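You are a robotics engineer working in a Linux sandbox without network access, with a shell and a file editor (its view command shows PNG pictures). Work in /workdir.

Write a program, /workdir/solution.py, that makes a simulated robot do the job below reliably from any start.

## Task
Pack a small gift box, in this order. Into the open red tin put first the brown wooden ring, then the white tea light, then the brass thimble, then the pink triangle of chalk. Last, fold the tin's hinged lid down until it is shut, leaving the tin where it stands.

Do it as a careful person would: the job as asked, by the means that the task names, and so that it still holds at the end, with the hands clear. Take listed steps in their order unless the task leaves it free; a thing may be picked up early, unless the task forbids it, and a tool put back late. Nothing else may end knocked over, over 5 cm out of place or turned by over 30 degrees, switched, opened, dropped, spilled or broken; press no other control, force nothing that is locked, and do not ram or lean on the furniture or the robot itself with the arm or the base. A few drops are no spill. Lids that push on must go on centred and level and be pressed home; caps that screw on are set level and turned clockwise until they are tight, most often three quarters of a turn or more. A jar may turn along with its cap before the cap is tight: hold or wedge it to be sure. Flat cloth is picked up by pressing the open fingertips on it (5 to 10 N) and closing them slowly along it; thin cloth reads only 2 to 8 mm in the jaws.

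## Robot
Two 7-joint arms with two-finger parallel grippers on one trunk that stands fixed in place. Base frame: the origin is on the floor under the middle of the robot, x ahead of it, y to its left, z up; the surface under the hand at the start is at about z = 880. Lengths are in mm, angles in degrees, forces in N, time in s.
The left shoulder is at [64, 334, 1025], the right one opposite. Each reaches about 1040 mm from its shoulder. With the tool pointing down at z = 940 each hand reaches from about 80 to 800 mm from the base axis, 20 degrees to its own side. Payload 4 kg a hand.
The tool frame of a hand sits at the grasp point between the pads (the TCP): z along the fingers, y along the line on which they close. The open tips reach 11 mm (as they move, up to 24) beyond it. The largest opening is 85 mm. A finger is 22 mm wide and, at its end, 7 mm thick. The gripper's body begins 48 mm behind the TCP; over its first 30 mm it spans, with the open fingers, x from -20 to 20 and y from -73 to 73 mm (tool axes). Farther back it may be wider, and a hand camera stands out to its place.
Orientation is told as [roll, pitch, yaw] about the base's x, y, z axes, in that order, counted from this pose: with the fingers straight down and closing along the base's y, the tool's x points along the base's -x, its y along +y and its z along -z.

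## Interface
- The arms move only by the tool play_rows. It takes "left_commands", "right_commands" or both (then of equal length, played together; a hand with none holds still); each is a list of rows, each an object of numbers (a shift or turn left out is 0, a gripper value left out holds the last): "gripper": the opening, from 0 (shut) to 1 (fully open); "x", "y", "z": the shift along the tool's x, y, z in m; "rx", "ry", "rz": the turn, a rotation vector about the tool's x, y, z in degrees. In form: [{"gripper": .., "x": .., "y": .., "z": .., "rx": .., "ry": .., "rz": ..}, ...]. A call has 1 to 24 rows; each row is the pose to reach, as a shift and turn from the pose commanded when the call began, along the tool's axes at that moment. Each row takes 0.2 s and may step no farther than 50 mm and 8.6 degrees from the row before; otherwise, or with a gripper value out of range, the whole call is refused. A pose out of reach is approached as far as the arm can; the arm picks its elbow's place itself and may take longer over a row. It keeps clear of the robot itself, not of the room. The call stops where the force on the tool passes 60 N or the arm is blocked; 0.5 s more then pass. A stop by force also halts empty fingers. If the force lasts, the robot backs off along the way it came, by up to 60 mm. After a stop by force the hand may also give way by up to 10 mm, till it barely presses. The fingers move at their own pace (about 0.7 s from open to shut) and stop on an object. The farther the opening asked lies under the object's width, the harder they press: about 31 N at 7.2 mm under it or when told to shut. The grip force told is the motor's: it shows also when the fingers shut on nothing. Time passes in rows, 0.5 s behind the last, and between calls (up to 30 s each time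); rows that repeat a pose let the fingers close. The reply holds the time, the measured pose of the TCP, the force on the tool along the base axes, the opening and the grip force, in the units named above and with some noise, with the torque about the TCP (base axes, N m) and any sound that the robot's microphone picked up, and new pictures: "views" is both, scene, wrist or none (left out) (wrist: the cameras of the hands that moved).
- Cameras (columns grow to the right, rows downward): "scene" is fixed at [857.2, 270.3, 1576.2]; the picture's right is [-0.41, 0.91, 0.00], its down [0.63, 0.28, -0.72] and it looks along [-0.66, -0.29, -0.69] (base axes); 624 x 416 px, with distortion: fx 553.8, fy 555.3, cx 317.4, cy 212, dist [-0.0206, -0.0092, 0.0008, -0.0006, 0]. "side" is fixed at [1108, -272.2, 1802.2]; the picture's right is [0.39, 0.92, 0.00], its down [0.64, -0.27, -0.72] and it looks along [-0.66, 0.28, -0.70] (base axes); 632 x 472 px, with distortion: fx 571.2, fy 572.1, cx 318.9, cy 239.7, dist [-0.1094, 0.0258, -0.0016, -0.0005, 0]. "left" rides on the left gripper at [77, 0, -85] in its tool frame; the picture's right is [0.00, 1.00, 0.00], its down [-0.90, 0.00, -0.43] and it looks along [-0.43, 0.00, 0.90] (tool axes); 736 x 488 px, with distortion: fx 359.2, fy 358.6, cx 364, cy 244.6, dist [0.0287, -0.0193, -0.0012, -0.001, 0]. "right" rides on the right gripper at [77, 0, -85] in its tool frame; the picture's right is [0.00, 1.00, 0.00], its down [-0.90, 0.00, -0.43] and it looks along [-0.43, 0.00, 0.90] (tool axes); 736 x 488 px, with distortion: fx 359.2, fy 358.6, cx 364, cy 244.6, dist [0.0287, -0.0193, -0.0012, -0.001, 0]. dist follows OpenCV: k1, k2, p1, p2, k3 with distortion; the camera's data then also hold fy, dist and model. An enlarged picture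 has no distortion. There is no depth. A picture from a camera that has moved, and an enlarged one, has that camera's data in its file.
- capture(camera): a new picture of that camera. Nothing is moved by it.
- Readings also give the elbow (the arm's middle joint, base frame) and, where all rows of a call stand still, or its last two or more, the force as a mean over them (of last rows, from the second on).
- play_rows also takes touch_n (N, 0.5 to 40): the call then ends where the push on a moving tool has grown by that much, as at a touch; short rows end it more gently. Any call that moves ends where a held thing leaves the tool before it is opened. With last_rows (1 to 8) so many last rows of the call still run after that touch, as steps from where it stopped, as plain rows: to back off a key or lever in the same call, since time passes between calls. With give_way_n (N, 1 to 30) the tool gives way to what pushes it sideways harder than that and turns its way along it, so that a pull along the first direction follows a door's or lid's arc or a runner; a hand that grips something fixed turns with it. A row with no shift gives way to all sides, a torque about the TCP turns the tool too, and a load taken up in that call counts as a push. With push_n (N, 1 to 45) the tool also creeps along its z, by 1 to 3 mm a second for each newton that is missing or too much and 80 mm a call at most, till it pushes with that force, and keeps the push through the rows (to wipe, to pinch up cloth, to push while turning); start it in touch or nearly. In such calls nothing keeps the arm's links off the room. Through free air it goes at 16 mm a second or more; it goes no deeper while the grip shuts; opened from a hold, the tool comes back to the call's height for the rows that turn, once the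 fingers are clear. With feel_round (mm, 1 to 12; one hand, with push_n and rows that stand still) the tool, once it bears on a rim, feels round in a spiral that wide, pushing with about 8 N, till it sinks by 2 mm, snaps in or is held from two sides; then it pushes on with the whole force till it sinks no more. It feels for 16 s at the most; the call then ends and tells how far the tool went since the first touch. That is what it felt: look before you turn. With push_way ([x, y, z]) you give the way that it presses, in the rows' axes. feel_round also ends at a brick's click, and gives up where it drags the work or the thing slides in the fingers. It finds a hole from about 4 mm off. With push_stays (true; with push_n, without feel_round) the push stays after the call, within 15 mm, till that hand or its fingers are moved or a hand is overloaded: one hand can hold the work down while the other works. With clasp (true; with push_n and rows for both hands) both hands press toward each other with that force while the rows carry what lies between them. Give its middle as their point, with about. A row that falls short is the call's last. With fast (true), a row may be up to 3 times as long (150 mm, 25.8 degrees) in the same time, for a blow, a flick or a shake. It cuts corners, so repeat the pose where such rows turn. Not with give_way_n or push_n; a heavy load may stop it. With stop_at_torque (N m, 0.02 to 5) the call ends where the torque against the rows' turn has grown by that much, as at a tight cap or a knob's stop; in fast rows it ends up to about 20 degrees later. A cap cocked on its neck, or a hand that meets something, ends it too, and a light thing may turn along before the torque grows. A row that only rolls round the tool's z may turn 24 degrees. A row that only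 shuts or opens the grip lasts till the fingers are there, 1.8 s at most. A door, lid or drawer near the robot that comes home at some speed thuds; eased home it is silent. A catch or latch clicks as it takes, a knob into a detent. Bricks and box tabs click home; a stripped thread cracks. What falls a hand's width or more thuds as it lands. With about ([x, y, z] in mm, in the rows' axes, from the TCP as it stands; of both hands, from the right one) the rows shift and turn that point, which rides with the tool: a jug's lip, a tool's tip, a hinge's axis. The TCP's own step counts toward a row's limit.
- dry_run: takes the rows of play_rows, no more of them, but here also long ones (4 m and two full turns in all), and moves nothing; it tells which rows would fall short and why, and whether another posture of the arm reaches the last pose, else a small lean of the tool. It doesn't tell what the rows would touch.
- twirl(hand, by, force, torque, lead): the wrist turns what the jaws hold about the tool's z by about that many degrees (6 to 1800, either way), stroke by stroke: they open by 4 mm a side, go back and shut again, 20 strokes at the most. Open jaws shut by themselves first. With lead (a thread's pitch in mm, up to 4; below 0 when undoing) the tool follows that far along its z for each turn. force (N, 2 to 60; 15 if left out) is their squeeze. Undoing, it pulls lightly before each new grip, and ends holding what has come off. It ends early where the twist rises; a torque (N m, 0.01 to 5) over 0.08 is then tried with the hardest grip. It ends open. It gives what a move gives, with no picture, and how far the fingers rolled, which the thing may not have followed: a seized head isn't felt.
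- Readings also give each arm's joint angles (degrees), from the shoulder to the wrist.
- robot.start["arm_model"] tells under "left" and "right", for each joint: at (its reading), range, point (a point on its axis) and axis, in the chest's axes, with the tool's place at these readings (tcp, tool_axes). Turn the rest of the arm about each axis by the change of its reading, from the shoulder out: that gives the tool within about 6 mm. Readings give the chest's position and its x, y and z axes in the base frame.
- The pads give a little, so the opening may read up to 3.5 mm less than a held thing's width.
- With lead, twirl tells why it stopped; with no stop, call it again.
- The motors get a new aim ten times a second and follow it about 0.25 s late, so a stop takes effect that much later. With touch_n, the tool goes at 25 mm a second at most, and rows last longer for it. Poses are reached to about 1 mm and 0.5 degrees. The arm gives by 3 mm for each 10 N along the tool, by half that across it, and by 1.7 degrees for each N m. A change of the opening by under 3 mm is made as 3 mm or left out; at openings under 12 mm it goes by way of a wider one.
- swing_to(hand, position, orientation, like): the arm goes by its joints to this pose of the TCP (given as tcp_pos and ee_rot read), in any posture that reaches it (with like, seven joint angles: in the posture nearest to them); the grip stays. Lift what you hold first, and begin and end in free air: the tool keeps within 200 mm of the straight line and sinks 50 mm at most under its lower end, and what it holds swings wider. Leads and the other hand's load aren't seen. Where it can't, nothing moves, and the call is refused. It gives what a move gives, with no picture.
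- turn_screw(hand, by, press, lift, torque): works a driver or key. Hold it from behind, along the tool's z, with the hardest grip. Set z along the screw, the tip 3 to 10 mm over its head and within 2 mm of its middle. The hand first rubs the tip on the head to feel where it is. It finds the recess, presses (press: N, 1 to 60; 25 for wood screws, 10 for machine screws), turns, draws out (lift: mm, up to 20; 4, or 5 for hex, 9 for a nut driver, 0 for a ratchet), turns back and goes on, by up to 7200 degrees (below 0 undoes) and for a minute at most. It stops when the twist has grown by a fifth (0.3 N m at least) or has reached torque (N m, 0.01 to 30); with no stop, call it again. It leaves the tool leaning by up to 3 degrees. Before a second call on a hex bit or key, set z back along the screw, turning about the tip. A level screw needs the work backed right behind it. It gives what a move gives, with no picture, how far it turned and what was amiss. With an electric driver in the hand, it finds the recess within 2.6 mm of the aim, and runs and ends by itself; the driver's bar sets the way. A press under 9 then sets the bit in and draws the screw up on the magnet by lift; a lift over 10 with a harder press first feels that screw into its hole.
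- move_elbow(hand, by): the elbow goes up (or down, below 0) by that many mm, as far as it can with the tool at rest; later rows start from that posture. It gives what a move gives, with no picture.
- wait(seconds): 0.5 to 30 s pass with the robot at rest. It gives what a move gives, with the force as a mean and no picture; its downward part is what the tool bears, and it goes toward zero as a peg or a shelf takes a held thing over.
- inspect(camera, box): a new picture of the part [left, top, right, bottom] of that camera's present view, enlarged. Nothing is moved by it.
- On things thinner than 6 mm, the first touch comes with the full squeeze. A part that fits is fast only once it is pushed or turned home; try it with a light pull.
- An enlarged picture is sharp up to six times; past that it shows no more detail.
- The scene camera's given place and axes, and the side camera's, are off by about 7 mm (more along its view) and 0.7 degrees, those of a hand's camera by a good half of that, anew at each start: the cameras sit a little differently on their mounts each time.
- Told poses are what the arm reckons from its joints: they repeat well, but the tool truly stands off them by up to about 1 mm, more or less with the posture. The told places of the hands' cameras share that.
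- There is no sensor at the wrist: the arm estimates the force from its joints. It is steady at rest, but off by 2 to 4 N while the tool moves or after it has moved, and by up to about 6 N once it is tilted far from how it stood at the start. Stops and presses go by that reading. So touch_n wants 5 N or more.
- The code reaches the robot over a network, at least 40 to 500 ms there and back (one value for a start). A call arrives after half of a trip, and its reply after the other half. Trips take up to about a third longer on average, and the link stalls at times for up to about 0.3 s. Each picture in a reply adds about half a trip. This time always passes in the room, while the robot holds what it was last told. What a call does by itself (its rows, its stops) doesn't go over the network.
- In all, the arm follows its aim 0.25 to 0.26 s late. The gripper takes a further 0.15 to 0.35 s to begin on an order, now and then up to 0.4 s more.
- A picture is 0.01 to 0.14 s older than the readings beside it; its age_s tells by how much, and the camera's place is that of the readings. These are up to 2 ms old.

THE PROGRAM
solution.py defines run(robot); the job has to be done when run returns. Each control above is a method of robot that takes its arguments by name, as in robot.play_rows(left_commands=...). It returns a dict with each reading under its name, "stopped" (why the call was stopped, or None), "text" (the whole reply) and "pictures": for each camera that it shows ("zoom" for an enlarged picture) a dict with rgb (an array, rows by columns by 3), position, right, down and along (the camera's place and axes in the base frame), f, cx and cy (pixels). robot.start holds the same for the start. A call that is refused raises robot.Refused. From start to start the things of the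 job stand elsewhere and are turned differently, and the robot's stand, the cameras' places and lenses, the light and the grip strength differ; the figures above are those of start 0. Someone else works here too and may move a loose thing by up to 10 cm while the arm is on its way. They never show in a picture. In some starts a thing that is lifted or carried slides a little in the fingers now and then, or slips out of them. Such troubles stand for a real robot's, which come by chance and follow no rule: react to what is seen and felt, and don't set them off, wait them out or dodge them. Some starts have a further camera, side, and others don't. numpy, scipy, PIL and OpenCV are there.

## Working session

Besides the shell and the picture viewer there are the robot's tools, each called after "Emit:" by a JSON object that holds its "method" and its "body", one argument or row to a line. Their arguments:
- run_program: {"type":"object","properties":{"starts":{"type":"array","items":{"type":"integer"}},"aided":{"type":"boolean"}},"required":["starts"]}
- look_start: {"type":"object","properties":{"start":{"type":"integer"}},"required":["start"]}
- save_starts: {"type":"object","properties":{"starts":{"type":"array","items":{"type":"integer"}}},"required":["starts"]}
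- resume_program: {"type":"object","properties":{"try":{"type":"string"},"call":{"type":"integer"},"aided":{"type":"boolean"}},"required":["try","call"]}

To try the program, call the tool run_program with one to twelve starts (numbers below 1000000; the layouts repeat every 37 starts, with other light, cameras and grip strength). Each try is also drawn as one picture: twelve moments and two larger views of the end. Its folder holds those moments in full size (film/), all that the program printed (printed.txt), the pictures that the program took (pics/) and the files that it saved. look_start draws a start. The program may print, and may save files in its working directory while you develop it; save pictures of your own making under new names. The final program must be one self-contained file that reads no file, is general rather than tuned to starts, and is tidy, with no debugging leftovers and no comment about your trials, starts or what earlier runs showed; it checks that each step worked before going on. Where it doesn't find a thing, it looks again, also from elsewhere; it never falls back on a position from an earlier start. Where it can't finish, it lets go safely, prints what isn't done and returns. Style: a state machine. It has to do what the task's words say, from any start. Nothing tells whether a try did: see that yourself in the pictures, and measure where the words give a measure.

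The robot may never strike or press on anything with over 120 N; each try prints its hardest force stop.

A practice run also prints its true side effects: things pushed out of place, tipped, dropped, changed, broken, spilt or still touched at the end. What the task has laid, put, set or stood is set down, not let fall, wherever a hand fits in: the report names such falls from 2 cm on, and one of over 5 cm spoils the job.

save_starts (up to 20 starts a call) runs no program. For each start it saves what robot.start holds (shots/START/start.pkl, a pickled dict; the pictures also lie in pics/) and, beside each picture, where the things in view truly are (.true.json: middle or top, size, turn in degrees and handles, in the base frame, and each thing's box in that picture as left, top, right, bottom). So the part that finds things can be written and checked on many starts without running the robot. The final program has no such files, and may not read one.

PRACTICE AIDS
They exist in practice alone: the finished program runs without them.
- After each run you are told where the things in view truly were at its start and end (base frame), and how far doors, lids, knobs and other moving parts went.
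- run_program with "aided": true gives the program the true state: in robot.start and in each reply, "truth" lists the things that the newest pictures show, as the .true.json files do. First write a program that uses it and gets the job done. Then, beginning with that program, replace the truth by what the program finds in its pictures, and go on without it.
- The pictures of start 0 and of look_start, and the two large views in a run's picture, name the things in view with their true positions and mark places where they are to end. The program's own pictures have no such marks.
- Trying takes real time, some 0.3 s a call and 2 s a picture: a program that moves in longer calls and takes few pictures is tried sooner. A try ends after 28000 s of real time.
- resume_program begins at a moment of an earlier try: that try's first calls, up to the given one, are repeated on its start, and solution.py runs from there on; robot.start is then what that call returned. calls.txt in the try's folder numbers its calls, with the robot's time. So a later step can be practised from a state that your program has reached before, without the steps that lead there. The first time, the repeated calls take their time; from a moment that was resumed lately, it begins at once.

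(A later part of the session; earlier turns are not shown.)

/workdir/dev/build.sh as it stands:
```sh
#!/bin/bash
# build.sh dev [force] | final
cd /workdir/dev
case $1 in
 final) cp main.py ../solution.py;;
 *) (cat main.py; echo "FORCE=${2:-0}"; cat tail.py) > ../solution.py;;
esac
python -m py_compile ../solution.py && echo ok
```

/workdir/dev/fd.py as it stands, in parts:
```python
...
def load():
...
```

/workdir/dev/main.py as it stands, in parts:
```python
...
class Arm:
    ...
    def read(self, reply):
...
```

Emit:
{"method": "run_program", "body": {
  "starts": [247,248],
  "aided": true
}}

```text
start 247: the program ran to its end; ended at 302 s after 148 calls; force stops 0; side effects: none; picture: runs/039_start247/film.png
truly, at the start (base frame, mm): cedar ring middle [335.0, 17.0, 885.0], turned 56.0 degrees; red hinged tin top [550.0, -50.0, 884.0], turned -90.0 degrees; tea light middle [420.0, 43.0, 887.0], turned 132.0 degrees; thimble middle [363.0, 137.0, 890.0], turned 138.0 degrees; tailors chalk middle [684.0, 100.0, 883.0], turned -87.0 degrees; red hinged tin lid middle [601.0, -50.0, 988.0], turned to 92.0 degrees (shut 0.0, open 105.0); red hinged tin middle [550.0, -50.0, 910.0], turned -90.0 degrees; striped tea towel middle [549.0, -360.0, 881.0], its own corners [[769.0, -496.0, 881.0], [741.0, -196.0, 881.0], [339.0, -230.0, 881.0], [368.0, -530.0, 881.0]], 100% lying open
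truly, at the end (base frame, mm): cedar ring middle [534.0, -11.0, 889.0], turned -103.0 degrees; tea light middle [568.0, -68.0, 891.0], turned 2.0 degrees; thimble middle [579.0, -21.0, 894.0], turned -44.0 degrees; tailors chalk middle [540.0, -85.0, 887.0], turned -119.0 degrees; red hinged tin lid middle [549.0, -49.0, 943.0], turned to -0.0 degrees (shut 0.0, open 105.0); ironing press plug middle [355.0, -610.0, 928.0], turned 90.0 degrees
truly, parts that move: red hinged tin lid turns from 0 (shut) to 105 (open) degrees: 92 at the start, -0 to 92 on the way, -0 at the end
All four things are in the tin, and its lid is shut.

start 248: the program ran to its end; ended at 295 s after 159 calls; force stops 0; side effects: none; picture: runs/039_start248/film.png
truly, at the start (base frame, mm): cedar ring middle [312.0, -39.0, 885.0], turned -131.0 degrees; red hinged tin top [500.0, -50.0, 884.0], turned -90.0 degrees; tea light middle [519.0, 149.0, 887.0], turned 162.0 degrees; thimble middle [435.0, 52.0, 890.0], turned -62.0 degrees; tailors chalk middle [313.0, 167.0, 883.0], turned 110.0 degrees; red hinged tin lid middle [551.0, -50.0, 988.0], turned to 92.0 degrees (shut 0.0, open 105.0); red hinged tin middle [500.0, -50.0, 910.0], turned -90.0 degrees; striped tea towel middle [499.0, -360.0, 881.0], its own corners [[719.0, -496.0, 881.0], [691.0, -196.0, 881.0], [289.0, -230.0, 881.0], [318.0, -530.0, 881.0]], 100% lying open
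truly, at the end (base frame, mm): cedar ring middle [484.0, -13.0, 889.0], turned 72.0 degrees; tailors chalk middle [486.0, -77.0, 887.0], turned 0.0 degrees; red hinged tin lid middle [499.0, -50.0, 943.0], turned to -0.0 degrees (shut 0.0, open 105.0); ironing press plug middle [305.0, -610.0, 928.0], turned 90.0 degrees; striped tea towel middle [499.0, -360.0, 881.0], its own corners [[719.0, -496.0, 881.0], [691.0, -196.0, 881.0], [289.0, -230.0, 881.0], [318.0, -530.0, 881.0]], 100% lying open
truly, parts that move: red hinged tin lid turns from 0 (shut) to 105 (open) degrees: 92 at the start, -0 to 92 on the way, -0 at the end
GRASP: the thing slipped out of the fingers
All four things are in the tin, and its lid is shut.
```

```bash
cd /workdir/dev; cp main.py main_v7.py; ./build.sh final; cd ..; cmp solution.py dev/main.py && wc -l solution.py; awk 'length>120' solution.py; grep -n -i -E "truth|pickle|open\(|debug|todo|trial|FORCE\b.*=|earlier run|start [0-9]" solution.py; python - <<'E'
import ast,re,collections
src=open('/workdir/solution.py').read(); tree=ast.parse(src)
words=collections.Counter(re.findall(r'[A-Za-z_]\w*',src))
for n in ast.walk(tree):
    if isinstance(n,(ast.FunctionDef,ast.ClassDef)) and words[n.name]<2 and words[n.name.upper()]<2: print('unused def',n.name)
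    if isinstance(n,ast.Name) and isinstance(n.ctx,ast.Store) and words[n.id]<2: print('unused name',n.id)
E
```

```text
ok
1401 solution.py
unused def __eq__
unused def __hash__
```

Emit:
{"method": "run_program", "body": {
  "starts": [488714,262816,321175,937448,116439,951157,782916,308032,937592,166604,910618,937232]
}}

```text
start 488714: the program ran to its end; ended at 298 s after 168 calls; force stops 0; side effects: none; picture: runs/040_start488714/film.png
truly, at the start (base frame, mm): cedar ring middle [281.0, -131.0, 885.0], turned -144.0 degrees; red hinged tin top [500.0, -50.0, 884.0], turned -90.0 degrees; tea light middle [417.0, -84.0, 887.0], turned 100.0 degrees; thimble middle [296.0, 24.0, 890.0], turned 161.0 degrees; tailors chalk middle [363.0, 137.0, 883.0], turned 24.0 degrees; red hinged tin lid middle [551.0, -50.0, 988.0], turned to 92.0 degrees (shut 0.0, open 105.0); red hinged tin middle [500.0, -50.0, 910.0], turned -90.0 degrees; striped tea towel middle [499.0, -360.0, 881.0], its own corners [[719.0, -496.0, 881.0], [691.0, -196.0, 881.0], [289.0, -230.0, 881.0], [318.0, -530.0, 881.0]], 100% lying open
truly, at the end (base frame, mm): cedar ring middle [484.0, -16.0, 889.0], turned 110.0 degrees; red hinged tin top [496.0, -49.0, 884.0], turned -90.0 degrees; tea light middle [515.0, -73.0, 891.0], turned 75.0 degrees; thimble middle [524.0, -21.0, 894.0], turned 63.0 degrees; tailors chalk middle [490.0, -32.0, 897.0], turned -118.0 degrees; red hinged tin lid middle [495.0, -49.0, 943.0], turned to -0.0 degrees (shut 0.0, open 105.0); ironing press plug middle [305.0, -610.0, 928.0], turned 90.0 degrees; striped tea towel middle [499.0, -360.0, 881.0], its own corners [[719.0, -496.0, 881.0], [691.0, -196.0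, 881.0], [289.0, -230.0, 881.0], [318.0, -530.0, 881.0]], 100% lying open
truly, parts that move: red hinged tin lid turns from 0 (shut) to 105 (open) degrees: 92 at the start, -0 to 92.1 on the way, -0 at the end
CARRY: the thing slipped out of the fingers
GRASP: the brown wooden ring is not seen between the fingers
All four things are in the tin, and its lid is shut.

start 262816: the program ran to its end; ended at 263 s after 135 calls; force stops 0; side effects: none; picture: runs/040_start262816/film.png
truly, at the start (base frame, mm): cedar ring middle [277.0, -65.0, 885.0], turned -176.0 degrees; red hinged tin top [500.0, -100.0, 884.0], turned -90.0 degrees; tea light middle [458.0, 102.0, 887.0], turned 4.0 degrees; thimble middle [404.0, -101.0, 890.0], turned -28.0 degrees; tailors chalk middle [408.0, -180.0, 883.0], turned -102.0 degrees; red hinged tin lid middle [551.0, -100.0, 988.0], turned to 92.0 degrees (shut 0.0, open 105.0); striped tea towel middle [500.0, -410.0, 881.0], its own corners [[720.0, -546.0, 881.0], [691.0, -246.0, 881.0], [289.0, -280.0, 881.0], [318.0, -580.0, 881.0]], 100% lying open; red hinged tin middle [500.0, -100.0, 910.0], turned -90.0 degrees; ironing press plug middle [305.0, -660.0, 928.0], turned 90.0 degrees
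truly, at the end (base frame, mm): cedar ring middle [488.0, -65.0, 889.0], turned 20.0 degrees; red hinged tin top [500.0, -100.0, 884.0], turned -90.0 degrees; tea light middle [519.0, -121.0, 891.0], turned -76.0 degrees; thimble middle [530.0, -74.0, 894.0], turned -87.0 degrees; tailors chalk middle [494.0, -139.0, 887.0], turned -118.0 degrees; red hinged tin lid middle [499.0, -100.0, 943.0], turned to -0.0 degrees (shut 0.0, open 105.0); ironing press plug middle [305.0, -660.0, 928.0], turned 90.0 degrees; striped tea towel middle [500.0, -410.0, 881.0], its own corners [[720.0, -546.0, 881.0], [691.0, -246.0, 881.0], [289.0, -280.0, 881.0], [318.0, -580.0, 881.0]], 100% lying open
truly, parts that move: red hinged tin lid turns from 0 (shut) to 105 (open) degrees: 92 at the start, -0 to 92 on the way, -0 at the end
All four things are in the tin, and its lid is shut.

start 321175: the program ran to its end; ended at 255 s after 133 calls; force stops 0; side effects: none; picture: runs/040_start321175/film.png
truly, at the start (base frame, mm): cedar ring middle [283.0, 82.0, 885.0], turned 87.0 degrees; red hinged tin top [500.0, -50.0, 884.0], turned -90.0 degrees; tea light middle [342.0, 14.0, 887.0], turned -87.0 degrees; thimble middle [466.0, -144.0, 890.0], turned -4.0 degrees; tailors chalk middle [493.0, 117.0, 883.0], turned 3.0 degrees; red hinged tin lid middle [551.0, -50.0, 988.0], turned to 92.0 degrees (shut 0.0, open 105.0); red hinged tin middle [500.0, -50.0, 910.0], turned -90.0 degrees; striped tea towel middle [499.0, -360.0, 881.0], its own corners [[719.0, -496.0, 881.0], [691.0, -196.0, 881.0], [289.0, -230.0, 881.0], [318.0, -530.0, 881.0]], 100% lying open
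truly, at the end (base frame, mm): cedar ring middle [485.0, -10.0, 889.0], turned -43.0 degrees; red hinged tin top [500.0, -48.0, 884.0], turned -90.0 degrees; tea light middle [515.0, -68.0, 891.0], turned 140.0 degrees; thimble middle [526.0, -21.0, 894.0], turned -63.0 degrees; tailors chalk middle [481.0, -76.0, 887.0], turned -1.0 degrees; red hinged tin lid middle [499.0, -48.0, 943.0], turned to -0.0 degrees (shut 0.0, open 105.0); ironing press plug middle [305.0, -610.0, 928.0], turned 90.0 degrees; striped tea towel middle [499.0, -360.0, 881.0], its own corners [[719.0, -496.0, 881.0], [691.0, -196.0, 881.0], [289.0, -230.0, 881.0], [318.0, -530.0, 881.0]], 100% lying open
truly, parts that move: red hinged tin lid turns from 0 (shut) to 105 (open) degrees: 92 at the start, -0 to 92 on the way, -0 at the end
All four things are in the tin, and its lid is shut.

start 937448: the program ran to its end; ended at 232 s after 130 calls; force stops 0; side effects: none; picture: runs/040_start937448/film.png
truly, at the start (base frame, mm): cedar ring middle [368.0, -214.0, 885.0], turned 3.0 degrees; red hinged tin top [500.0, -100.0, 884.0], turned -90.0 degrees; tea light middle [285.0, -153.0, 887.0], turned 33.0 degrees; thimble middle [429.0, -106.0, 890.0], turned -118.0 degrees; tailors chalk middle [313.0, -77.0, 883.0], turned -174.0 degrees; red hinged tin lid middle [551.0, -100.0, 988.0], turned to 92.0 degrees (shut 0.0, open 105.0); red hinged tin middle [500.0, -100.0, 910.0], turned -90.0 degrees; striped tea towel middle [500.0, -410.0, 881.0], its own corners [[720.0, -546.0, 881.0], [691.0, -246.0, 881.0], [289.0, -280.0, 881.0], [318.0, -580.0, 881.0]], 100% lying open; ironing press plug middle [305.0, -660.0, 928.0], turned 90.0 degrees
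truly, at the end (base frame, mm): cedar ring middle [482.0, -61.0, 889.0], turned -170.0 degrees; tea light middle [517.0, -120.0, 891.0], turned -57.0 degrees; thimble middle [527.0, -72.0, 894.0], turned -137.0 degrees; tailors chalk middle [478.0, -136.0, 887.0], turned 119.0 degrees; red hinged tin lid middle [499.0, -99.0, 943.0], turned to -0.0 degrees (shut 0.0, open 105.0); ironing press plug middle [305.0, -660.0, 928.0], turned 90.0 degrees; striped tea towel middle [500.0, -410.0, 881.0], its own corners [[720.0, -546.0, 881.0], [691.0, -246.0, 881.0], [289.0, -280.0, 881.0], [318.0, -580.0, 881.0]], 100% lying open
truly, parts that move: red hinged tin lid turns from 0 (shut) to 105 (open) degrees: 92 at the start, -0 to 92 on the way, -0 at the end
All four things are in the tin, and its lid is shut.

start 116439: the program ran to its end; ended at 324 s after 155 calls; force stops 0; side effects: none; picture: runs/040_start116439/film.png
truly, at the start (base frame, mm): cedar ring middle [346.0, 26.0, 885.0], turned 47.0 degrees; red hinged tin top [500.0, 0.0, 884.0], turned -90.0 degrees; tea light middle [467.0, 144.0, 887.0], turned 13.0 degrees; thimble middle [389.0, 203.0, 890.0], turned -153.0 degrees; tailors chalk middle [327.0, -65.0, 883.0], turned -50.0 degrees; red hinged tin lid middle [551.0, 0.0, 988.0], turned to 92.0 degrees (shut 0.0, open 105.0); red hinged tin middle [500.0, 0.0, 910.0], turned -90.0 degrees; striped tea towel middle [499.0, -310.0, 881.0], its own corners [[719.0, -446.0, 881.0], [691.0, -146.0, 881.0], [289.0, -180.0, 881.0], [318.0, -480.0, 881.0]], 100% lying open
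truly, at the end (base frame, mm): cedar ring middle [487.0, 36.0, 889.0], turned -129.0 degrees; tea light middle [520.0, -21.0, 891.0], turned -56.0 degrees; thimble middle [527.0, 24.0, 894.0], turned 80.0 degrees; tailors chalk middle [494.0, -38.0, 887.0], turned -116.0 degrees; red hinged tin lid middle [499.0, 0.0, 943.0], turned to -0.0 degrees (shut 0.0, open 105.0); ironing press plug middle [305.0, -560.0, 928.0], turned 90.0 degrees; striped tea towel middle [499.0, -310.0, 881.0], its own corners [[719.0, -446.0, 881.0], [691.0, -146.0, 881.0], [289.0, -180.0, 881.0], [318.0, -480.0, 881.0]], 100% lying open
truly, parts that move: red hinged tin lid turns from 0 (shut) to 105 (open) degrees: 92 at the start, -0 to 92 on the way, -0 at the end
CARRY: the thing slipped out of the fingers
All four things are in the tin, and its lid is shut.

start 951157: the program ran to its end; ended at 255 s after 131 calls; force stops 0; side effects: none; picture: runs/040_start951157/film.png
truly, at the start (base frame, mm): cedar ring middle [388.0, -91.0, 885.0], turned 151.0 degrees; red hinged tin top [500.0, -100.0, 884.0], turned -90.0 degrees; tea light middle [496.0, 116.0, 887.0], turned 101.0 degrees; thimble middle [430.0, 64.0, 890.0], turned -122.0 degrees; tailors chalk middle [324.0, 85.0, 883.0], turned 28.0 degrees; red hinged tin lid middle [551.0, -100.0, 988.0], turned to 92.0 degrees (shut 0.0, open 105.0); red hinged tin middle [500.0, -100.0, 910.0], turned -90.0 degrees; striped tea towel middle [500.0, -410.0, 881.0], its own corners [[720.0, -546.0, 881.0], [691.0, -246.0, 881.0], [289.0, -280.0, 881.0], [318.0, -580.0, 881.0]], 100% lying open
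truly, at the end (base frame, mm): cedar ring middle [488.0, -62.0, 889.0], turned -15.0 degrees; tea light middle [519.0, -120.0, 891.0], turned 14.0 degrees; thimble middle [529.0, -72.0, 894.0], turned 149.0 degrees; tailors chalk middle [486.0, -126.0, 887.0], turned 0.0 degrees; red hinged tin lid middle [499.0, -100.0, 943.0], turned to -0.0 degrees (shut 0.0, open 105.0); ironing press plug middle [305.0, -660.0, 928.0], turned 90.0 degrees; striped tea towel middle [500.0, -410.0, 881.0], its own corners [[720.0, -546.0, 881.0], [691.0, -246.0, 881.0], [289.0, -280.0, 881.0], [318.0, -580.0, 881.0]], 100% lying open
truly, parts that move: red hinged tin lid turns from 0 (shut) to 105 (open) degrees: 92 at the start, -0 to 92 on the way, -0 at the end
All four things are in the tin, and its lid is shut.

start 782916: the program ran to its end; ended at 242 s after 131 calls; force stops 0; side effects: none; picture: runs/040_start782916/film.png
truly, at the start (base frame, mm): cedar ring middle [274.0, -154.0, 885.0], turned 12.0 degrees; red hinged tin top [500.0, -50.0, 884.0], turned -90.0 degrees; tea light middle [393.0, -4.0, 887.0], turned 99.0 degrees; thimble middle [456.0, 110.0, 890.0], turned 101.0 degrees; tailors chalk middle [388.0, 145.0, 883.0], turned -26.0 degrees; red hinged tin lid middle [551.0, -50.0, 988.0], turned to 92.0 degrees (shut 0.0, open 105.0); red hinged tin middle [500.0, -50.0, 910.0], turned -90.0 degrees; striped tea towel middle [499.0, -360.0, 881.0], its own corners [[719.0, -496.0, 881.0], [691.0, -196.0, 881.0], [289.0, -230.0, 881.0], [318.0, -530.0, 881.0]], 100% lying open
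truly, at the end (base frame, mm): cedar ring middle [484.0, -14.0, 889.0], turned -162.0 degrees; red hinged tin top [500.0, -50.0, 884.0], turned -90.0 degrees; tea light middle [515.0, -71.0, 891.0], turned 43.0 degrees; thimble middle [527.0, -22.0, 894.0], turned 28.0 degrees; tailors chalk middle [489.0, -89.0, 887.0], turned -119.0 degrees; red hinged tin lid middle [499.0, -50.0, 943.0], turned to -0.0 degrees (shut 0.0, open 105.0); ironing press plug middle [305.0, -610.0, 928.0], turned 90.0 degrees; striped tea towel middle [499.0, -360.0, 881.0], its own corners [[719.0, -496.0, 881.0], [691.0, -196.0, 881.0], [289.0, -230.0, 881.0], [318.0, -530.0, 881.0]], 100% lying open
truly, parts that move: red hinged tin lid turns from 0 (shut) to 105 (open) degrees: 92 at the start, -0 to 92 on the way, -0 at the end
All four things are in the tin, and its lid is shut.

start 308032: the program ran to its end; ended at 288 s after 145 calls; force stops 0; side effects: none; picture: runs/040_start308032/film.png
truly, at the start (base frame, mm): cedar ring middle [329.0, -26.0, 885.0], turned -35.0 degrees; red hinged tin top [550.0, -50.0, 884.0], turned -90.0 degrees; tea light middle [379.0, 144.0, 887.0], turned -129.0 degrees; thimble middle [342.0, 54.0, 890.0], turned -56.0 degrees; tailors chalk middle [500.0, 157.0, 883.0], turned 97.0 degrees; red hinged tin lid middle [601.0, -50.0, 988.0], turned to 92.0 degrees (shut 0.0, open 105.0); red hinged tin middle [550.0, -50.0, 910.0], turned -90.0 degrees
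truly, at the end (base frame, mm): cedar ring middle [532.0, -16.0, 889.0], turned -161.0 degrees; red hinged tin top [550.0, -50.0, 884.0], turned -90.0 degrees; thimble middle [580.0, -22.0, 894.0], turned -174.0 degrees; tailors chalk middle [535.0, -78.0, 887.0], turned 1.0 degrees; red hinged tin lid middle [549.0, -50.0, 943.0], turned to -0.0 degrees (shut 0.0, open 105.0); ironing press plug middle [355.0, -610.0, 928.0], turned 90.0 degrees
truly, parts that move: red hinged tin lid turns from 0 (shut) to 105 (open) degrees: 92 at the start, -0 to 92 on the way, -0 at the end
All four things are in the tin, and its lid is shut.

start 937592: the program ran to its end; ended at 250 s after 138 calls; force stops 0; side effects: none; picture: runs/040_start937592/film.png
truly, at the start (base frame, mm): cedar ring middle [331.0, -158.0, 885.0], turned 84.0 degrees; red hinged tin top [550.0, -50.0, 884.0], turned -90.0 degrees; tea light middle [591.0, 73.0, 887.0], turned -2.0 degrees; thimble middle [561.0, 149.0, 890.0], turned -62.0 degrees; tailors chalk middle [468.0, 158.0, 883.0], turned -116.0 degrees; red hinged tin lid middle [601.0, -50.0, 988.0], turned to 92.0 degrees (shut 0.0, open 105.0); red hinged tin middle [550.0, -50.0, 910.0], turned -90.0 degrees; striped tea towel middle [549.0, -360.0, 881.0], its own corners [[769.0, -496.0, 881.0], [741.0, -196.0, 881.0], [339.0, -230.0, 881.0], [368.0, -530.0, 881.0]], 100% lying open
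truly, at the end (base frame, mm): cedar ring middle [538.0, -11.0, 889.0], turned -76.0 degrees; tea light middle [569.0, -69.0, 891.0], turned 146.0 degrees; thimble middle [579.0, -22.0, 894.0], turned -122.0 degrees; tailors chalk middle [542.0, -85.0, 887.0], turned -118.0 degrees; red hinged tin lid middle [549.0, -49.0, 943.0], turned to -0.0 degrees (shut 0.0, open 105.0); ironing press plug middle [355.0, -610.0, 928.0], turned 90.0 degrees
truly, parts that move: red hinged tin lid turns from 0 (shut) to 105 (open) degrees: 92 at the start, -0 to 92 on the way, -0 at the end
All four things are in the tin, and its lid is shut.

start 166604: the program ran to its end; ended at 295 s after 153 calls; force stops 0; side effects: none; picture: runs/040_start166604/film.png
truly, at the start (base frame, mm): cedar ring middle [394.0, -51.0, 885.0], turned 57.0 degrees; red hinged tin top [500.0, 0.0, 884.0], turned -90.0 degrees; tea light middle [400.0, 188.0, 887.0], turned 48.0 degrees; thimble middle [505.0, 115.0, 890.0], turned 61.0 degrees; tailors chalk middle [300.0, -59.0, 883.0], turned -24.0 degrees; red hinged tin lid middle [551.0, 0.0, 988.0], turned to 92.0 degrees (shut 0.0, open 105.0); red hinged tin middle [500.0, 0.0, 910.0], turned -90.0 degrees; striped tea towel middle [499.0, -310.0, 881.0], its own corners [[719.0, -446.0, 881.0], [691.0, -146.0, 881.0], [289.0, -180.0, 881.0], [318.0, -480.0, 881.0]], 100% lying open
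truly, at the end (base frame, mm): cedar ring middle [487.0, 37.0, 889.0], turned -124.0 degrees; tea light middle [516.0, -20.0, 891.0], turned -74.0 degrees; thimble middle [533.0, 30.0, 892.0], turned -92.0 degrees; tailors chalk middle [490.0, 20.0, 897.0], turned -120.0 degrees; red hinged tin lid middle [501.0, 0.0, 943.0], turned to -0.0 degrees (shut 0.0, open 105.0); ironing press plug middle [305.0, -560.0, 928.0], turned 90.0 degrees; striped tea towel middle [499.0, -310.0, 881.0], its own corners [[719.0, -446.0, 881.0], [691.0, -146.0, 881.0], [289.0, -180.0, 881.0], [318.0, -480.0, 881.0]], 100% lying open
truly, parts that move: red hinged tin lid turns from 0 (shut) to 105 (open) degrees: 92 at the start, -0 to 92 on the way, -0 at the end
CARRY: the thing slipped out of the fingers
SET_DOWN: the thing slipped out of the fingers
All four things are in the tin, and its lid is shut.

start 910618: the program ran to its end; ended at 265 s after 138 calls; force stops 0; side effects: none; picture: runs/040_start910618/film.png
truly, at the start (base frame, mm): cedar ring middle [374.0, -36.0, 885.0], turned 143.0 degrees; red hinged tin top [500.0, -50.0, 884.0], turned -90.0 degrees; tea light middle [307.0, 118.0, 887.0], turned 78.0 degrees; thimble middle [293.0, 73.0, 890.0], turned -86.0 degrees; tailors chalk middle [513.0, 154.0, 883.0], turned -150.0 degrees; red hinged tin lid middle [551.0, -50.0, 988.0], turned to 92.0 degrees (shut 0.0, open 105.0); red hinged tin middle [500.0, -50.0, 910.0], turned -90.0 degrees; striped tea towel middle [500.0, -360.0, 881.0], its own corners [[720.0, -496.0, 881.0], [691.0, -196.0, 881.0], [289.0, -230.0, 881.0], [318.0, -530.0, 881.0]], 100% lying open
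truly, at the end (base frame, mm): cedar ring middle [484.0, -12.0, 889.0], turned -35.0 degrees; tea light middle [516.0, -70.0, 891.0], turned -34.0 degrees; thimble middle [527.0, -20.0, 894.0], turned 153.0 degrees; tailors chalk middle [476.0, -87.0, 887.0], turned 119.0 degrees; red hinged tin lid middle [499.0, -49.0, 943.0], turned to -0.0 degrees (shut 0.0, open 105.0); ironing press plug middle [305.0, -610.0, 928.0], turned 90.0 degrees; striped tea towel middle [500.0, -360.0, 881.0], its own corners [[720.0, -496.0, 881.0], [691.0, -196.0, 881.0], [289.0, -230.0, 881.0], [318.0, -530.0, 881.0]], 100% lying open
truly, parts that move: red hinged tin lid turns from 0 (shut) to 105 (open) degrees: 92 at the start, -0 to 92 on the way, -0 at the end
All four things are in the tin, and its lid is shut.

start 937232: the program ran to its end; ended at 53 s after 44 calls; force stops 0; side effects: none; picture: runs/040_start937232/film.png
truly, at the start (base frame, mm): cedar ring middle [350.0, -55.0, 885.0], turned 37.0 degrees; red hinged tin top [450.0, 0.0, 884.0], turned -90.0 degrees; tea light middle [251.0, -83.0, 887.0], turned 43.0 degrees; thimble middle [328.0, 212.0, 890.0], turned -55.0 degrees; tailors chalk middle [506.0, 132.0, 883.0], turned 85.0 degrees; red hinged tin lid middle [501.0, 0.0, 988.0], turned to 92.0 degrees (shut 0.0, open 105.0); striped tea towel middle [450.0, -310.0, 881.0], its own corners [[670.0, -446.0, 881.0], [641.0, -146.0, 881.0], [239.0, -180.0, 881.0], [268.0, -480.0, 881.0]], 100% lying open; red hinged tin middle [450.0, 0.0, 910.0], turned -90.0 degrees; folded hand towel middle [788.0, -277.0, 966.0], its own corners [[709.0, -388.0, 985.0], [685.0, -377.0, 978.0], [881.0, -380.0, 963.0], [863.0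, -385.0, 971.0]], 19% lying open; folded hand towel middle [787.0, -272.0, 932.0], turned 90.0 degrees
truly, at the end (base frame, mm): cedar ring middle [350.0, -55.0, 885.0], turned 37.0 degrees; red hinged tin top [450.0, 0.0, 884.0], turned -90.0 degrees; tea light middle [251.0, -83.0, 887.0], turned 43.0 degrees; thimble middle [328.0, 212.0, 890.0], turned -55.0 degrees; tailors chalk middle [506.0, 132.0, 883.0], turned 85.0 degrees; red hinged tin lid middle [501.0, 0.0, 988.0], turned to 92.0 degrees (shut 0.0, open 105.0); ironing press plug middle [255.0, -560.0, 928.0], turned 90.0 degrees; striped tea towel middle [450.0, -310.0, 881.0], its own corners [[670.0, -446.0, 881.0], [641.0, -146.0, 881.0], [239.0, -180.0, 881.0], [268.0, -480.0, 881.0]], 100% lying open; ironing press cord middle [497.0, -550.0, 895.0]
truly, parts that move: red hinged tin lid turns from 0 (shut) to 105 (open) degrees: 92 at the start, 92 to 92 on the way, 92 at the end
FIND_TIN: the left arm fell short
FIND_TIN: the left arm fell short
FIND_TIN: the left arm fell short
FIND_TIN: the left arm fell short
FIND_TIN: the left arm fell short
FIND_TIN: the left arm fell short
FIND_TIN: the left arm fell short
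FIND_TIN: the left arm fell short
FIND_TIN: the left arm fell short
FIND_TIN: the left arm fell short
FIND_TIN: the left arm fell short
FIND_TIN: the left arm fell short
FIND_TIN: the left arm fell short
FIND_TIN: the left arm fell short
FIND_TIN: the left arm fell short
FIND_TIN: the left arm fell short
FIND_TIN: the left arm fell short
FIND_TIN: the left arm fell short
FIND_TIN: the left arm fell short
FIND_TIN: the left arm fell short
Not done: the brown wooden ring is not in the tin.
Not done: the white tea light is not in the tin.
Not done: the brass thimble is not in the tin.
Not done: the pink chalk is not in the tin.
Not done: the lid is not shut.
```

```bash
cd /workdir/runs/040_start937232; head -c 2500 calls.txt; ls pics | head
```

```text
1 3.6 s play_rows
2 5.2 s move_elbow
3 7.7 s play_rows
4 9.1 s move_elbow
5 10.1 s play_rows
6 11.2 s move_elbow
7 12.2 s play_rows
8 13.3 s move_elbow
9 14.3 s play_rows
10 15.3 s move_elbow
11 16.3 s play_rows
12 17.4 s move_elbow
13 18.4 s play_rows
14 19.4 s move_elbow
15 20.4 s play_rows
16 21.5 s move_elbow
17 22.5 s play_rows
18 23.6 s move_elbow
19 24.6 s play_rows
20 25.7 s move_elbow
21 26.7 s play_rows
22 27.7 s move_elbow
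23 28.7 s play_rows
24 29.8 s move_elbow
25 30.8 s play_rows
26 31.9 s move_elbow
27 32.9 s play_rows
28 34.0 s move_elbow
29 35.0 s play_rows
30 36.0 s move_elbow
31 37.0 s play_rows
32 38.1 s move_elbow
33 39.0 s play_rows
34 40.1 s move_elbow
35 41.1 s play_rows
36 42.2 s move_elbow
37 43.2 s play_rows
38 44.3 s move_elbow
39 45.2 s play_rows
40 46.3 s move_elbow
41 47.3 s play_rows
42 48.3 s play_rows
43 49.3 s move_elbow
44 52.8 s play_rows
000_left.json
000_left.png
000_right.json
000_right.png
000_scene.json
000_scene.png
000_side.json
000_side.png
```

Emit:
{"method": "save_starts", "body": {
  "starts": [937232]
}}

```text
shots/937232: start.pkl, pics/000_scene.true.json, pics/000_right.true.json, pics/000_left.true.json, pics/000_side.true.json
```

View /workdir/runs/040_start937232/film.png

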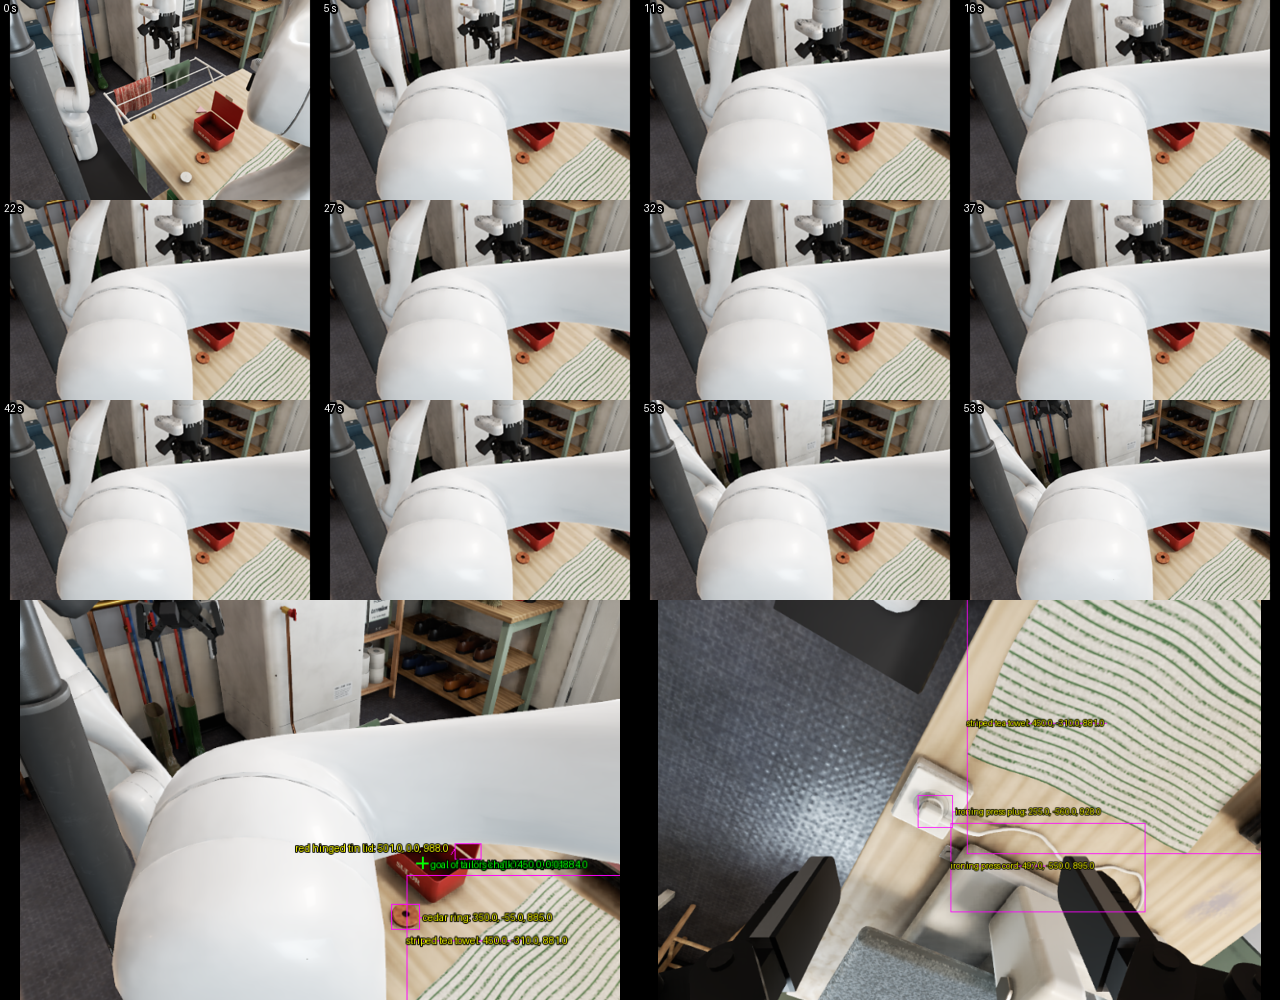

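```bash
cd /workdir; python - <<'E'
import pickle,glob,numpy as np
np.set_printoptions(precision=0,suppress=True,linewidth=200)
d=pickle.load(open('shots/937232/start.pkl','rb'))
for k,v in d.items():
    if k not in('pictures','arm_model','text'): print(k,v)
for s in ('left','right'):
    m=d['arm_model'][s]
    print(s,[j['range'] for j in m['joints']] if 'joints' in m else m)
print()
rows=[]
for f in sorted(glob.glob('shots/*/start.pkl')):
    e=pickle.load(open(f,'rb')); rows.append(np.r_[e['left_joint angles'],e['right_joint angles'],e['left_tcp_pos'],e['right_tcp_pos']])
rows=np.array(rows); print(len(rows)); print(rows.min(0)); print(rows.max(0)); print(np.percentile(rows,[5,50,95],axis=0))
E
```

```text
stopped None
t 0.0
left_tcp_pos [394.0, 236.3, 1153.1]
left_ee_rot [0.0, -0.1, 0.0]
left_force [0.0, 0.0, 0.0]
left_moment [0.0, 0.0, 0.0]
left_finger_gap 85.3
left_grip_force 0.0
left_joint angles [126.9, -19.9, 86.6, 83.9, 20.1, 96.9, 142.0]
left_elbow [151.0, 433.2, 1423.0]
right_tcp_pos [422.1, -182.4, 1152.5]
right_ee_rot [0.0, 0.0, 0.1]
right_force [0.0, 0.0, 0.0]
right_moment [0.0, 0.0, 0.0]
right_finger_gap 85.3
right_grip_force 0.1
right_joint angles [-0.5, 12.7, -30.0, 74.3, 6.3, 94.6, 151.7]
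right_elbow [149.0, -336.9, 1436.1]
chest position [0.0, 0.1, 1024.9]
chest axes [[1.0, 0.0004, 0.0], [-0.0004, 1.0, 0.0], [0.0, 0.0, 1.0]]
left {'at': [126.9, -19.93, 86.63, 83.87, 20.12, 96.86, 142.04], 'range': [[-175.0, 175.0], [-126.0, 126.0], [-175.0, 175.0], [2.0, 145.0], [-175.0, 175.0], [-117.0, 117.0], [-175.0, 175.0]], 'point': [[60.0, 330.0, -128.4], [64.3, 326.8, 0.0], [112.4, 380.3, 197.8], [151.6, 433.1, 397.7], [310.8, 301.2, 425.0], [393.6, 236.4, 437.7], [393.8, 236.3, 270.3]], 'axis': [[0.0, 0.0, -1.0], [0.7997, -0.6004, 0.0], [0.2046, 0.2725, 0.9401], [0.6105, 0.7152, -0.3402], [0.7826, -0.6108, 0.1203], [0.6151, 0.7884, 0.0014], [0.0016, 0.0005, -1.0]], 'slides': [False, False, False, False, False, False, False], 'tcp': [394.0, 236.4, 128.2], 'tool_axes': [[-1.0, 0.0, -0.0016], [0.0, 1.0, 0.0005], [0.0016, 0.0005, -1.0]]}
right {'at': [-0.53, 12.7, -29.96, 74.31, 6.31, 94.58, 151.73], 'range': [[-175.0, 175.0], [-126.0, 126.0], [-175.0, 175.0], [2.0, 145.0], [-175.0, 175.0], [-117.0, 117.0], [-175.0, 175.0]], 'point': [[60.0, -330.0, -128.4], [60.0, -335.4, 0.0], [106.1, -342.2, 205.2], [149.3, -337.1, 411.2], [329.2, -233.0, 428.6], [422.0, -182.8, 437.2], [422.0, -182.5, 269.7]], 'axis': [[0.0, 0.0, 1.0], [0.0093, 1.0, 0.0], [-0.2198, 0.002, -0.9756], [-0.4791, 0.8709, 0.1098], [-0.8776, -0.4727, -0.0805], [-0.4742, 0.8804, 0.0002], [-0.0004, -0.0005, 1.0]], 'slides': [False, False, False, False, False, False, False], 'tcp': [422.1, -182.5, 127.7], 'tool_axes': [[-1.0, -0.0006, -0.0004], [-0.0006, 1.0, 0.0005], [0.0004, 0.0005, -1.0]]}

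41
[ -29.  -20.  -62.   53.   -1.   93.  138.  -43.  -30.  -85.   61.   -0.   93.  131.  312.   39. 1152.  325. -282. 1152.]
[ 127.   27.   87.   85.   20.  108.  168.  125.   21.   72.   90.   29.  108.  152.  458.  264. 1230.  424.  -56. 1232.]
[[ -22.   -4.  -51.   65.   -0.   94.  140.  -35.   -1.  -70.   69.   -0.   94.  140.  322.   65. 1152.  334. -234. 1152.]
 [  27.    8.   -6.   75.    1.   98.  150.   32.    8.   -1.   76.    0.   95.  145.  370.  184. 1153.  362. -147. 1153.]
 [  65.   15.   35.   81.    9.  107.  156.   42.   16.   14.   81.   21.  105.  152.  426.  229. 1229.  422.  -73. 1218.]]
```

Emit:
{"method": "save_starts", "body": {
  "starts": [300,301,302,303,304,305,306,307,308,309,310,311,312,313,314,315,316,317,318,319]
}}

```text
shots/300: start.pkl, pics/000_scene.true.json, pics/000_right.true.json, pics/000_left.true.json, pics/000_side.true.json
shots/301: start.pkl, pics/000_scene.true.json, pics/000_right.true.json, pics/000_left.true.json, pics/000_side.true.json
shots/302: start.pkl, pics/000_scene.true.json, pics/000_right.true.json, pics/000_left.true.json, pics/000_side.true.json
shots/303: start.pkl, pics/000_scene.true.json, pics/000_right.true.json, pics/000_left.true.json, pics/000_side.true.json
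shots/304: start.pkl, pics/000_scene.true.json, pics/000_right.true.json, pics/000_left.true.json, pics/000_side.true.json
shots/305: start.pkl, pics/000_scene.true.json, pics/000_right.true.json, pics/000_left.true.json, pics/000_side.true.json
shots/306: start.pkl, pics/000_scene.true.json, pics/000_right.true.json, pics/000_left.true.json, pics/000_side.true.json
shots/307: start.pkl, pics/000_scene.true.json, pics/000_right.true.json, pics/000_left.true.json, pics/000_side.true.json
shots/308: start.pkl, pics/000_scene.true.json, pics/000_right.true.json, pics/000_left.true.json, pics/000_side.true.json
shots/309: start.pkl, pics/000_scene.true.json, pics/000_right.true.json, pics/000_left.true.json, pics/000_side.true.json
shots/310: start.pkl, pics/000_scene.true.json, pics/000_right.true.json, pics/000_left.true.json, pics/000_side.true.json
shots/311: start.pkl, pics/000_scene.true.json, pics/000_right.true.json, pics/000_left.true.json, pics/000_side.true.json
shots/312: start.pkl, pics/000_scene.true.json, pics/000_right.true.json, pics/000_left.true.json, pics/000_side.true.json
shots/313: start.pkl, pics/000_scene.true.json, pics/000_right.true.json, pics/000_left.true.json, pics/000_side.true.json
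shots/314: start.pkl, pics/000_scene.true.json, pics/000_right.true.json, pics/000_left.true.json, pics/000_side.true.json
shots/315: start.pkl, pics/000_scene.true.json, pics/000_right.true.json, pics/000_left.true.json, pics/000_side.true.json
shots/316: start.pkl, pics/000_scene.true.json, pics/000_right.true.json, pics/000_left.true.json, pics/000_side.true.json
shots/317: start.pkl, pics/000_scene.true.json, pics/000_right.true.json, pics/000_left.true.json, pics/000_side.true.json
shots/318: start.pkl, pics/000_scene.true.json, pics/000_right.true.json, pics/000_left.true.json, pics/000_side.true.json
shots/319: start.pkl, pics/000_scene.true.json, pics/000_right.true.json, pics/000_left.true.json, pics/000_side.true.json
```

Emit:
{"method": "save_starts", "body": {
  "starts": [320,321,322,323,324,325,326,327,328,329,330,331,332,333,334,335,336,337,338,339]
}}

```text
shots/320: start.pkl, pics/000_scene.true.json, pics/000_right.true.json, pics/000_left.true.json, pics/000_side.true.json
shots/321: start.pkl, pics/000_scene.true.json, pics/000_right.true.json, pics/000_left.true.json, pics/000_side.true.json
shots/322: start.pkl, pics/000_scene.true.json, pics/000_right.true.json, pics/000_left.true.json, pics/000_side.true.json
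shots/323: start.pkl, pics/000_scene.true.json, pics/000_right.true.json, pics/000_left.true.json, pics/000_side.true.json
shots/324: start.pkl, pics/000_scene.true.json, pics/000_right.true.json, pics/000_left.true.json, pics/000_side.true.json
shots/325: start.pkl, pics/000_scene.true.json, pics/000_right.true.json, pics/000_left.true.json, pics/000_side.true.json
shots/326: start.pkl, pics/000_scene.true.json, pics/000_right.true.json, pics/000_left.true.json, pics/000_side.true.json
shots/327: start.pkl, pics/000_scene.true.json, pics/000_right.true.json, pics/000_left.true.json, pics/000_side.true.json
shots/328: start.pkl, pics/000_scene.true.json, pics/000_right.true.json, pics/000_left.true.json, pics/000_side.true.json
shots/329: start.pkl, pics/000_scene.true.json, pics/000_right.true.json, pics/000_left.true.json, pics/000_side.true.json
shots/330: start.pkl, pics/000_scene.true.json, pics/000_right.true.json, pics/000_left.true.json, pics/000_side.true.json
shots/331: start.pkl, pics/000_scene.true.json, pics/000_right.true.json, pics/000_left.true.json, pics/000_side.true.json
shots/332: start.pkl, pics/000_scene.true.json, pics/000_right.true.json, pics/000_left.true.json, pics/000_side.true.json
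shots/333: start.pkl, pics/000_scene.true.json, pics/000_right.true.json, pics/000_left.true.json, pics/000_side.true.json
shots/334: start.pkl, pics/000_scene.true.json, pics/000_right.true.json, pics/000_left.true.json, pics/000_side.true.json
shots/335: start.pkl, pics/000_scene.true.json, pics/000_right.true.json, pics/000_left.true.json, pics/000_side.true.json
shots/336: start.pkl, pics/000_scene.true.json, pics/000_right.true.json, pics/000_left.true.json, pics/000_side.true.json
shots/337: start.pkl, pics/000_scene.true.json, pics/000_right.true.json, pics/000_left.true.json, pics/000_side.true.json
shots/338: start.pkl, pics/000_scene.true.json, pics/000_right.true.json, pics/000_left.true.json, pics/000_side.true.json
shots/339: start.pkl, pics/000_scene.true.json, pics/000_right.true.json, pics/000_left.true.json, pics/000_side.true.json
```

Emit:
{"method": "save_starts", "body": {
  "starts": [340,341,342,343,344,345,346,347,348,349,350,351,352,353,354,355,356,357,358,359]
}}

```text
shots/340: start.pkl, pics/000_scene.true.json, pics/000_right.true.json, pics/000_left.true.json, pics/000_side.true.json
shots/341: start.pkl, pics/000_scene.true.json, pics/000_right.true.json, pics/000_left.true.json, pics/000_side.true.json
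shots/342: start.pkl, pics/000_scene.true.json, pics/000_right.true.json, pics/000_left.true.json, pics/000_side.true.json
shots/343: start.pkl, pics/000_scene.true.json, pics/000_right.true.json, pics/000_left.true.json, pics/000_side.true.json
shots/344: start.pkl, pics/000_scene.true.json, pics/000_right.true.json, pics/000_left.true.json, pics/000_side.true.json
shots/345: start.pkl, pics/000_scene.true.json, pics/000_right.true.json, pics/000_left.true.json, pics/000_side.true.json
shots/346: start.pkl, pics/000_scene.true.json, pics/000_right.true.json, pics/000_left.true.json, pics/000_side.true.json
shots/347: start.pkl, pics/000_scene.true.json, pics/000_right.true.json, pics/000_left.true.json, pics/000_side.true.json
shots/348: start.pkl, pics/000_scene.true.json, pics/000_right.true.json, pics/000_left.true.json, pics/000_side.true.json
shots/349: start.pkl, pics/000_scene.true.json, pics/000_right.true.json, pics/000_left.true.json, pics/000_side.true.json
shots/350: start.pkl, pics/000_scene.true.json, pics/000_right.true.json, pics/000_left.true.json, pics/000_side.true.json
shots/351: start.pkl, pics/000_scene.true.json, pics/000_right.true.json, pics/000_left.true.json, pics/000_side.true.json
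shots/352: start.pkl, pics/000_scene.true.json, pics/000_right.true.json, pics/000_left.true.json, pics/000_side.true.json
shots/353: start.pkl, pics/000_scene.true.json, pics/000_right.true.json, pics/000_left.true.json, pics/000_side.true.json
shots/354: start.pkl, pics/000_scene.true.json, pics/000_right.true.json, pics/000_left.true.json, pics/000_side.true.json
shots/355: start.pkl, pics/000_scene.true.json, pics/000_right.true.json, pics/000_left.true.json, pics/000_side.true.json
shots/356: start.pkl, pics/000_scene.true.json, pics/000_right.true.json, pics/000_left.true.json, pics/000_side.true.json
shots/357: start.pkl, pics/000_scene.true.json, pics/000_right.true.json, pics/000_left.true.json, pics/000_side.true.json
shots/358: start.pkl, pics/000_scene.true.json, pics/000_right.true.json, pics/000_left.true.json, pics/000_side.true.json
shots/359: start.pkl, pics/000_scene.true.json, pics/000_right.true.json, pics/000_left.true.json, pics/000_side.true.json
```

```bash
cd /workdir; cat > dev/post.py <<'E'
import pickle,glob,numpy as np
np.set_printoptions(precision=0,suppress=True,linewidth=200)
n=0
for f in sorted(glob.glob('/workdir/shots/*/start.pkl')):
    e=pickle.load(open(f,'rb')); n+=1
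    for s in ('left','right'):
        j=np.array(e[s+'_joint angles'])
        if abs(j[2])>55 or abs(j[0])>80 or j[1]<-8: print(f.split('/')[3],s,j,np.array(e[s+'_tcp_pos']),e[s+'_ee_rot'])
print(n)
E
python dev/post.py; python - <<'E'
import glob,re,numpy as np
big=[]
for f in sorted(glob.glob('/workdir/runs/0[23]*/log.txt')):
    J=[list(map(int,m.split())) for m in re.findall(r' j \[([-\d ]+)\]',open(f).read())]
    J=np.array([j for j in J if len(j)==7])
    if len(J) and (np.abs(J[:,2]).max()>85 or np.abs(J[:,0]).max()>130): big.append((f.split('/')[3],int(np.abs(J[:,0]).max()),int(np.abs(J[:,2]).max()),int((np.abs(J[:,2])>85).sum())))
print(len(glob.glob('/workdir/runs/0[23]*/log.txt')),big)
E
```

```text
1 right [-40.  16. -75.  80.  16.  95. 147.] [ 397. -232. 1152.] [0.0, 0.0, 0.1]
16 right [108. -22.  70.  90.  21.  98. 144.] [ 363. -282. 1152.] [0.0, 0.0, 0.0]
21 left [-29.  10. -56.  80.   9.  94. 154.] [ 399.  229. 1153.] [0.0, -0.2, -0.1]
300 right [126. -26.  78.  85.  26. 100. 135.] [ 389. -245. 1152.] [0.0, 0.0, 0.1]
301 right [ 85.  -7.  50.  80.   6. 105. 147.] [ 313. -209. 1216.] [-0.2, 0.0, 0.1]
304 right [126. -30.  72.  86.  29. 102. 130.] [ 383. -256. 1152.] [0.1, -0.1, 0.0]
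306 right [-23.  14. -56.  77.  12.  95. 149.] [ 410. -208. 1153.] [0.0, -0.1, -0.1]
308 left [-23.  14. -56.  77.  12.  95. 148.] [ 412.  205. 1152.] [0.0, 0.0, 0.0]
312 right [ 75. -11.  40.  81.   7. 108. 147.] [ 293. -235. 1226.] [-0.1, 0.0, 0.0]
328 left [-30.  18. -69.  77.  16.  96. 144.] [ 410.  209. 1152.] [0.0, 0.0, 0.0]
330 left [-28.  16. -63.  77.  14.  95. 147.] [ 409.  210. 1153.] [0.0, 0.0, 0.0]
334 right [125. -35.  78.  79.  36. 106. 142.] [ 436. -325. 1153.] [0.0, -0.2, -0.1]
336 right [-47.  21. -89.  82.  22.  97. 141.] [ 391. -243. 1153.] [0.0, -0.1, 0.0]
338 right [-39.  16. -73.  80.  15.  95. 148.] [ 398. -231. 1153.] [0.1, -0.1, -0.1]
339 left [ 79. -10.  44.  78.   7. 108. 147.] [ 300.  226. 1232.] [0.0, 0.0, 0.0]
349 right [106. -24.  61.  76.  23. 115. 143.] [ 338. -311. 1235.] [0.1, 0.0, 0.0]
35 left [-22.  18. -62.  75.  16.  96. 143.] [ 418.  191. 1152.] [0.0, 0.0, 0.0]
351 right [126. -17.  89.  78.  17. 102. 146.] [ 391. -242. 1186.] [-0.1, -0.1, 0.0]
354 left [-32.  17. -69.  78.  16.  96. 145.] [ 406.  217. 1152.] [0.0, 0.0, 0.2]
355 left [-43.  22. -86.  80.  22.  98. 140.] [ 396.  235. 1152.] [0.0, -0.1, 0.1]
38 right [-32.  16. -67.  78.  14.  95. 147.] [ 405. -217. 1153.] [0.0, -0.1, -0.3]
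5 right [125. -30.  72.  86.  29. 102. 131.] [ 382. -257. 1152.] [0.0, -0.1, -0.1]
6 left [ 96. -10.  57.  77.   8. 108. 144.] [ 312.  212. 1229.] [0.0, 0.0, 0.1]
8 right [-43.  21. -85.  80.  21.  97. 141.] [ 396. -234. 1152.] [0.0, 0.0, 0.1]
9 right [-35.  15. -70.  79.  14.  95. 148.] [ 401. -224. 1152.] [0.0, 0.0, 0.0]
937232 left [127. -20.  87.  84.  20.  97. 142.] [ 394.  236. 1153.] [0.0, -0.1, 0.0]
101
109 [('020_start48', 113, 134, 1), ('021_start43', 176, 122, 264), ('024_start55', 117, 162, 2)]
```

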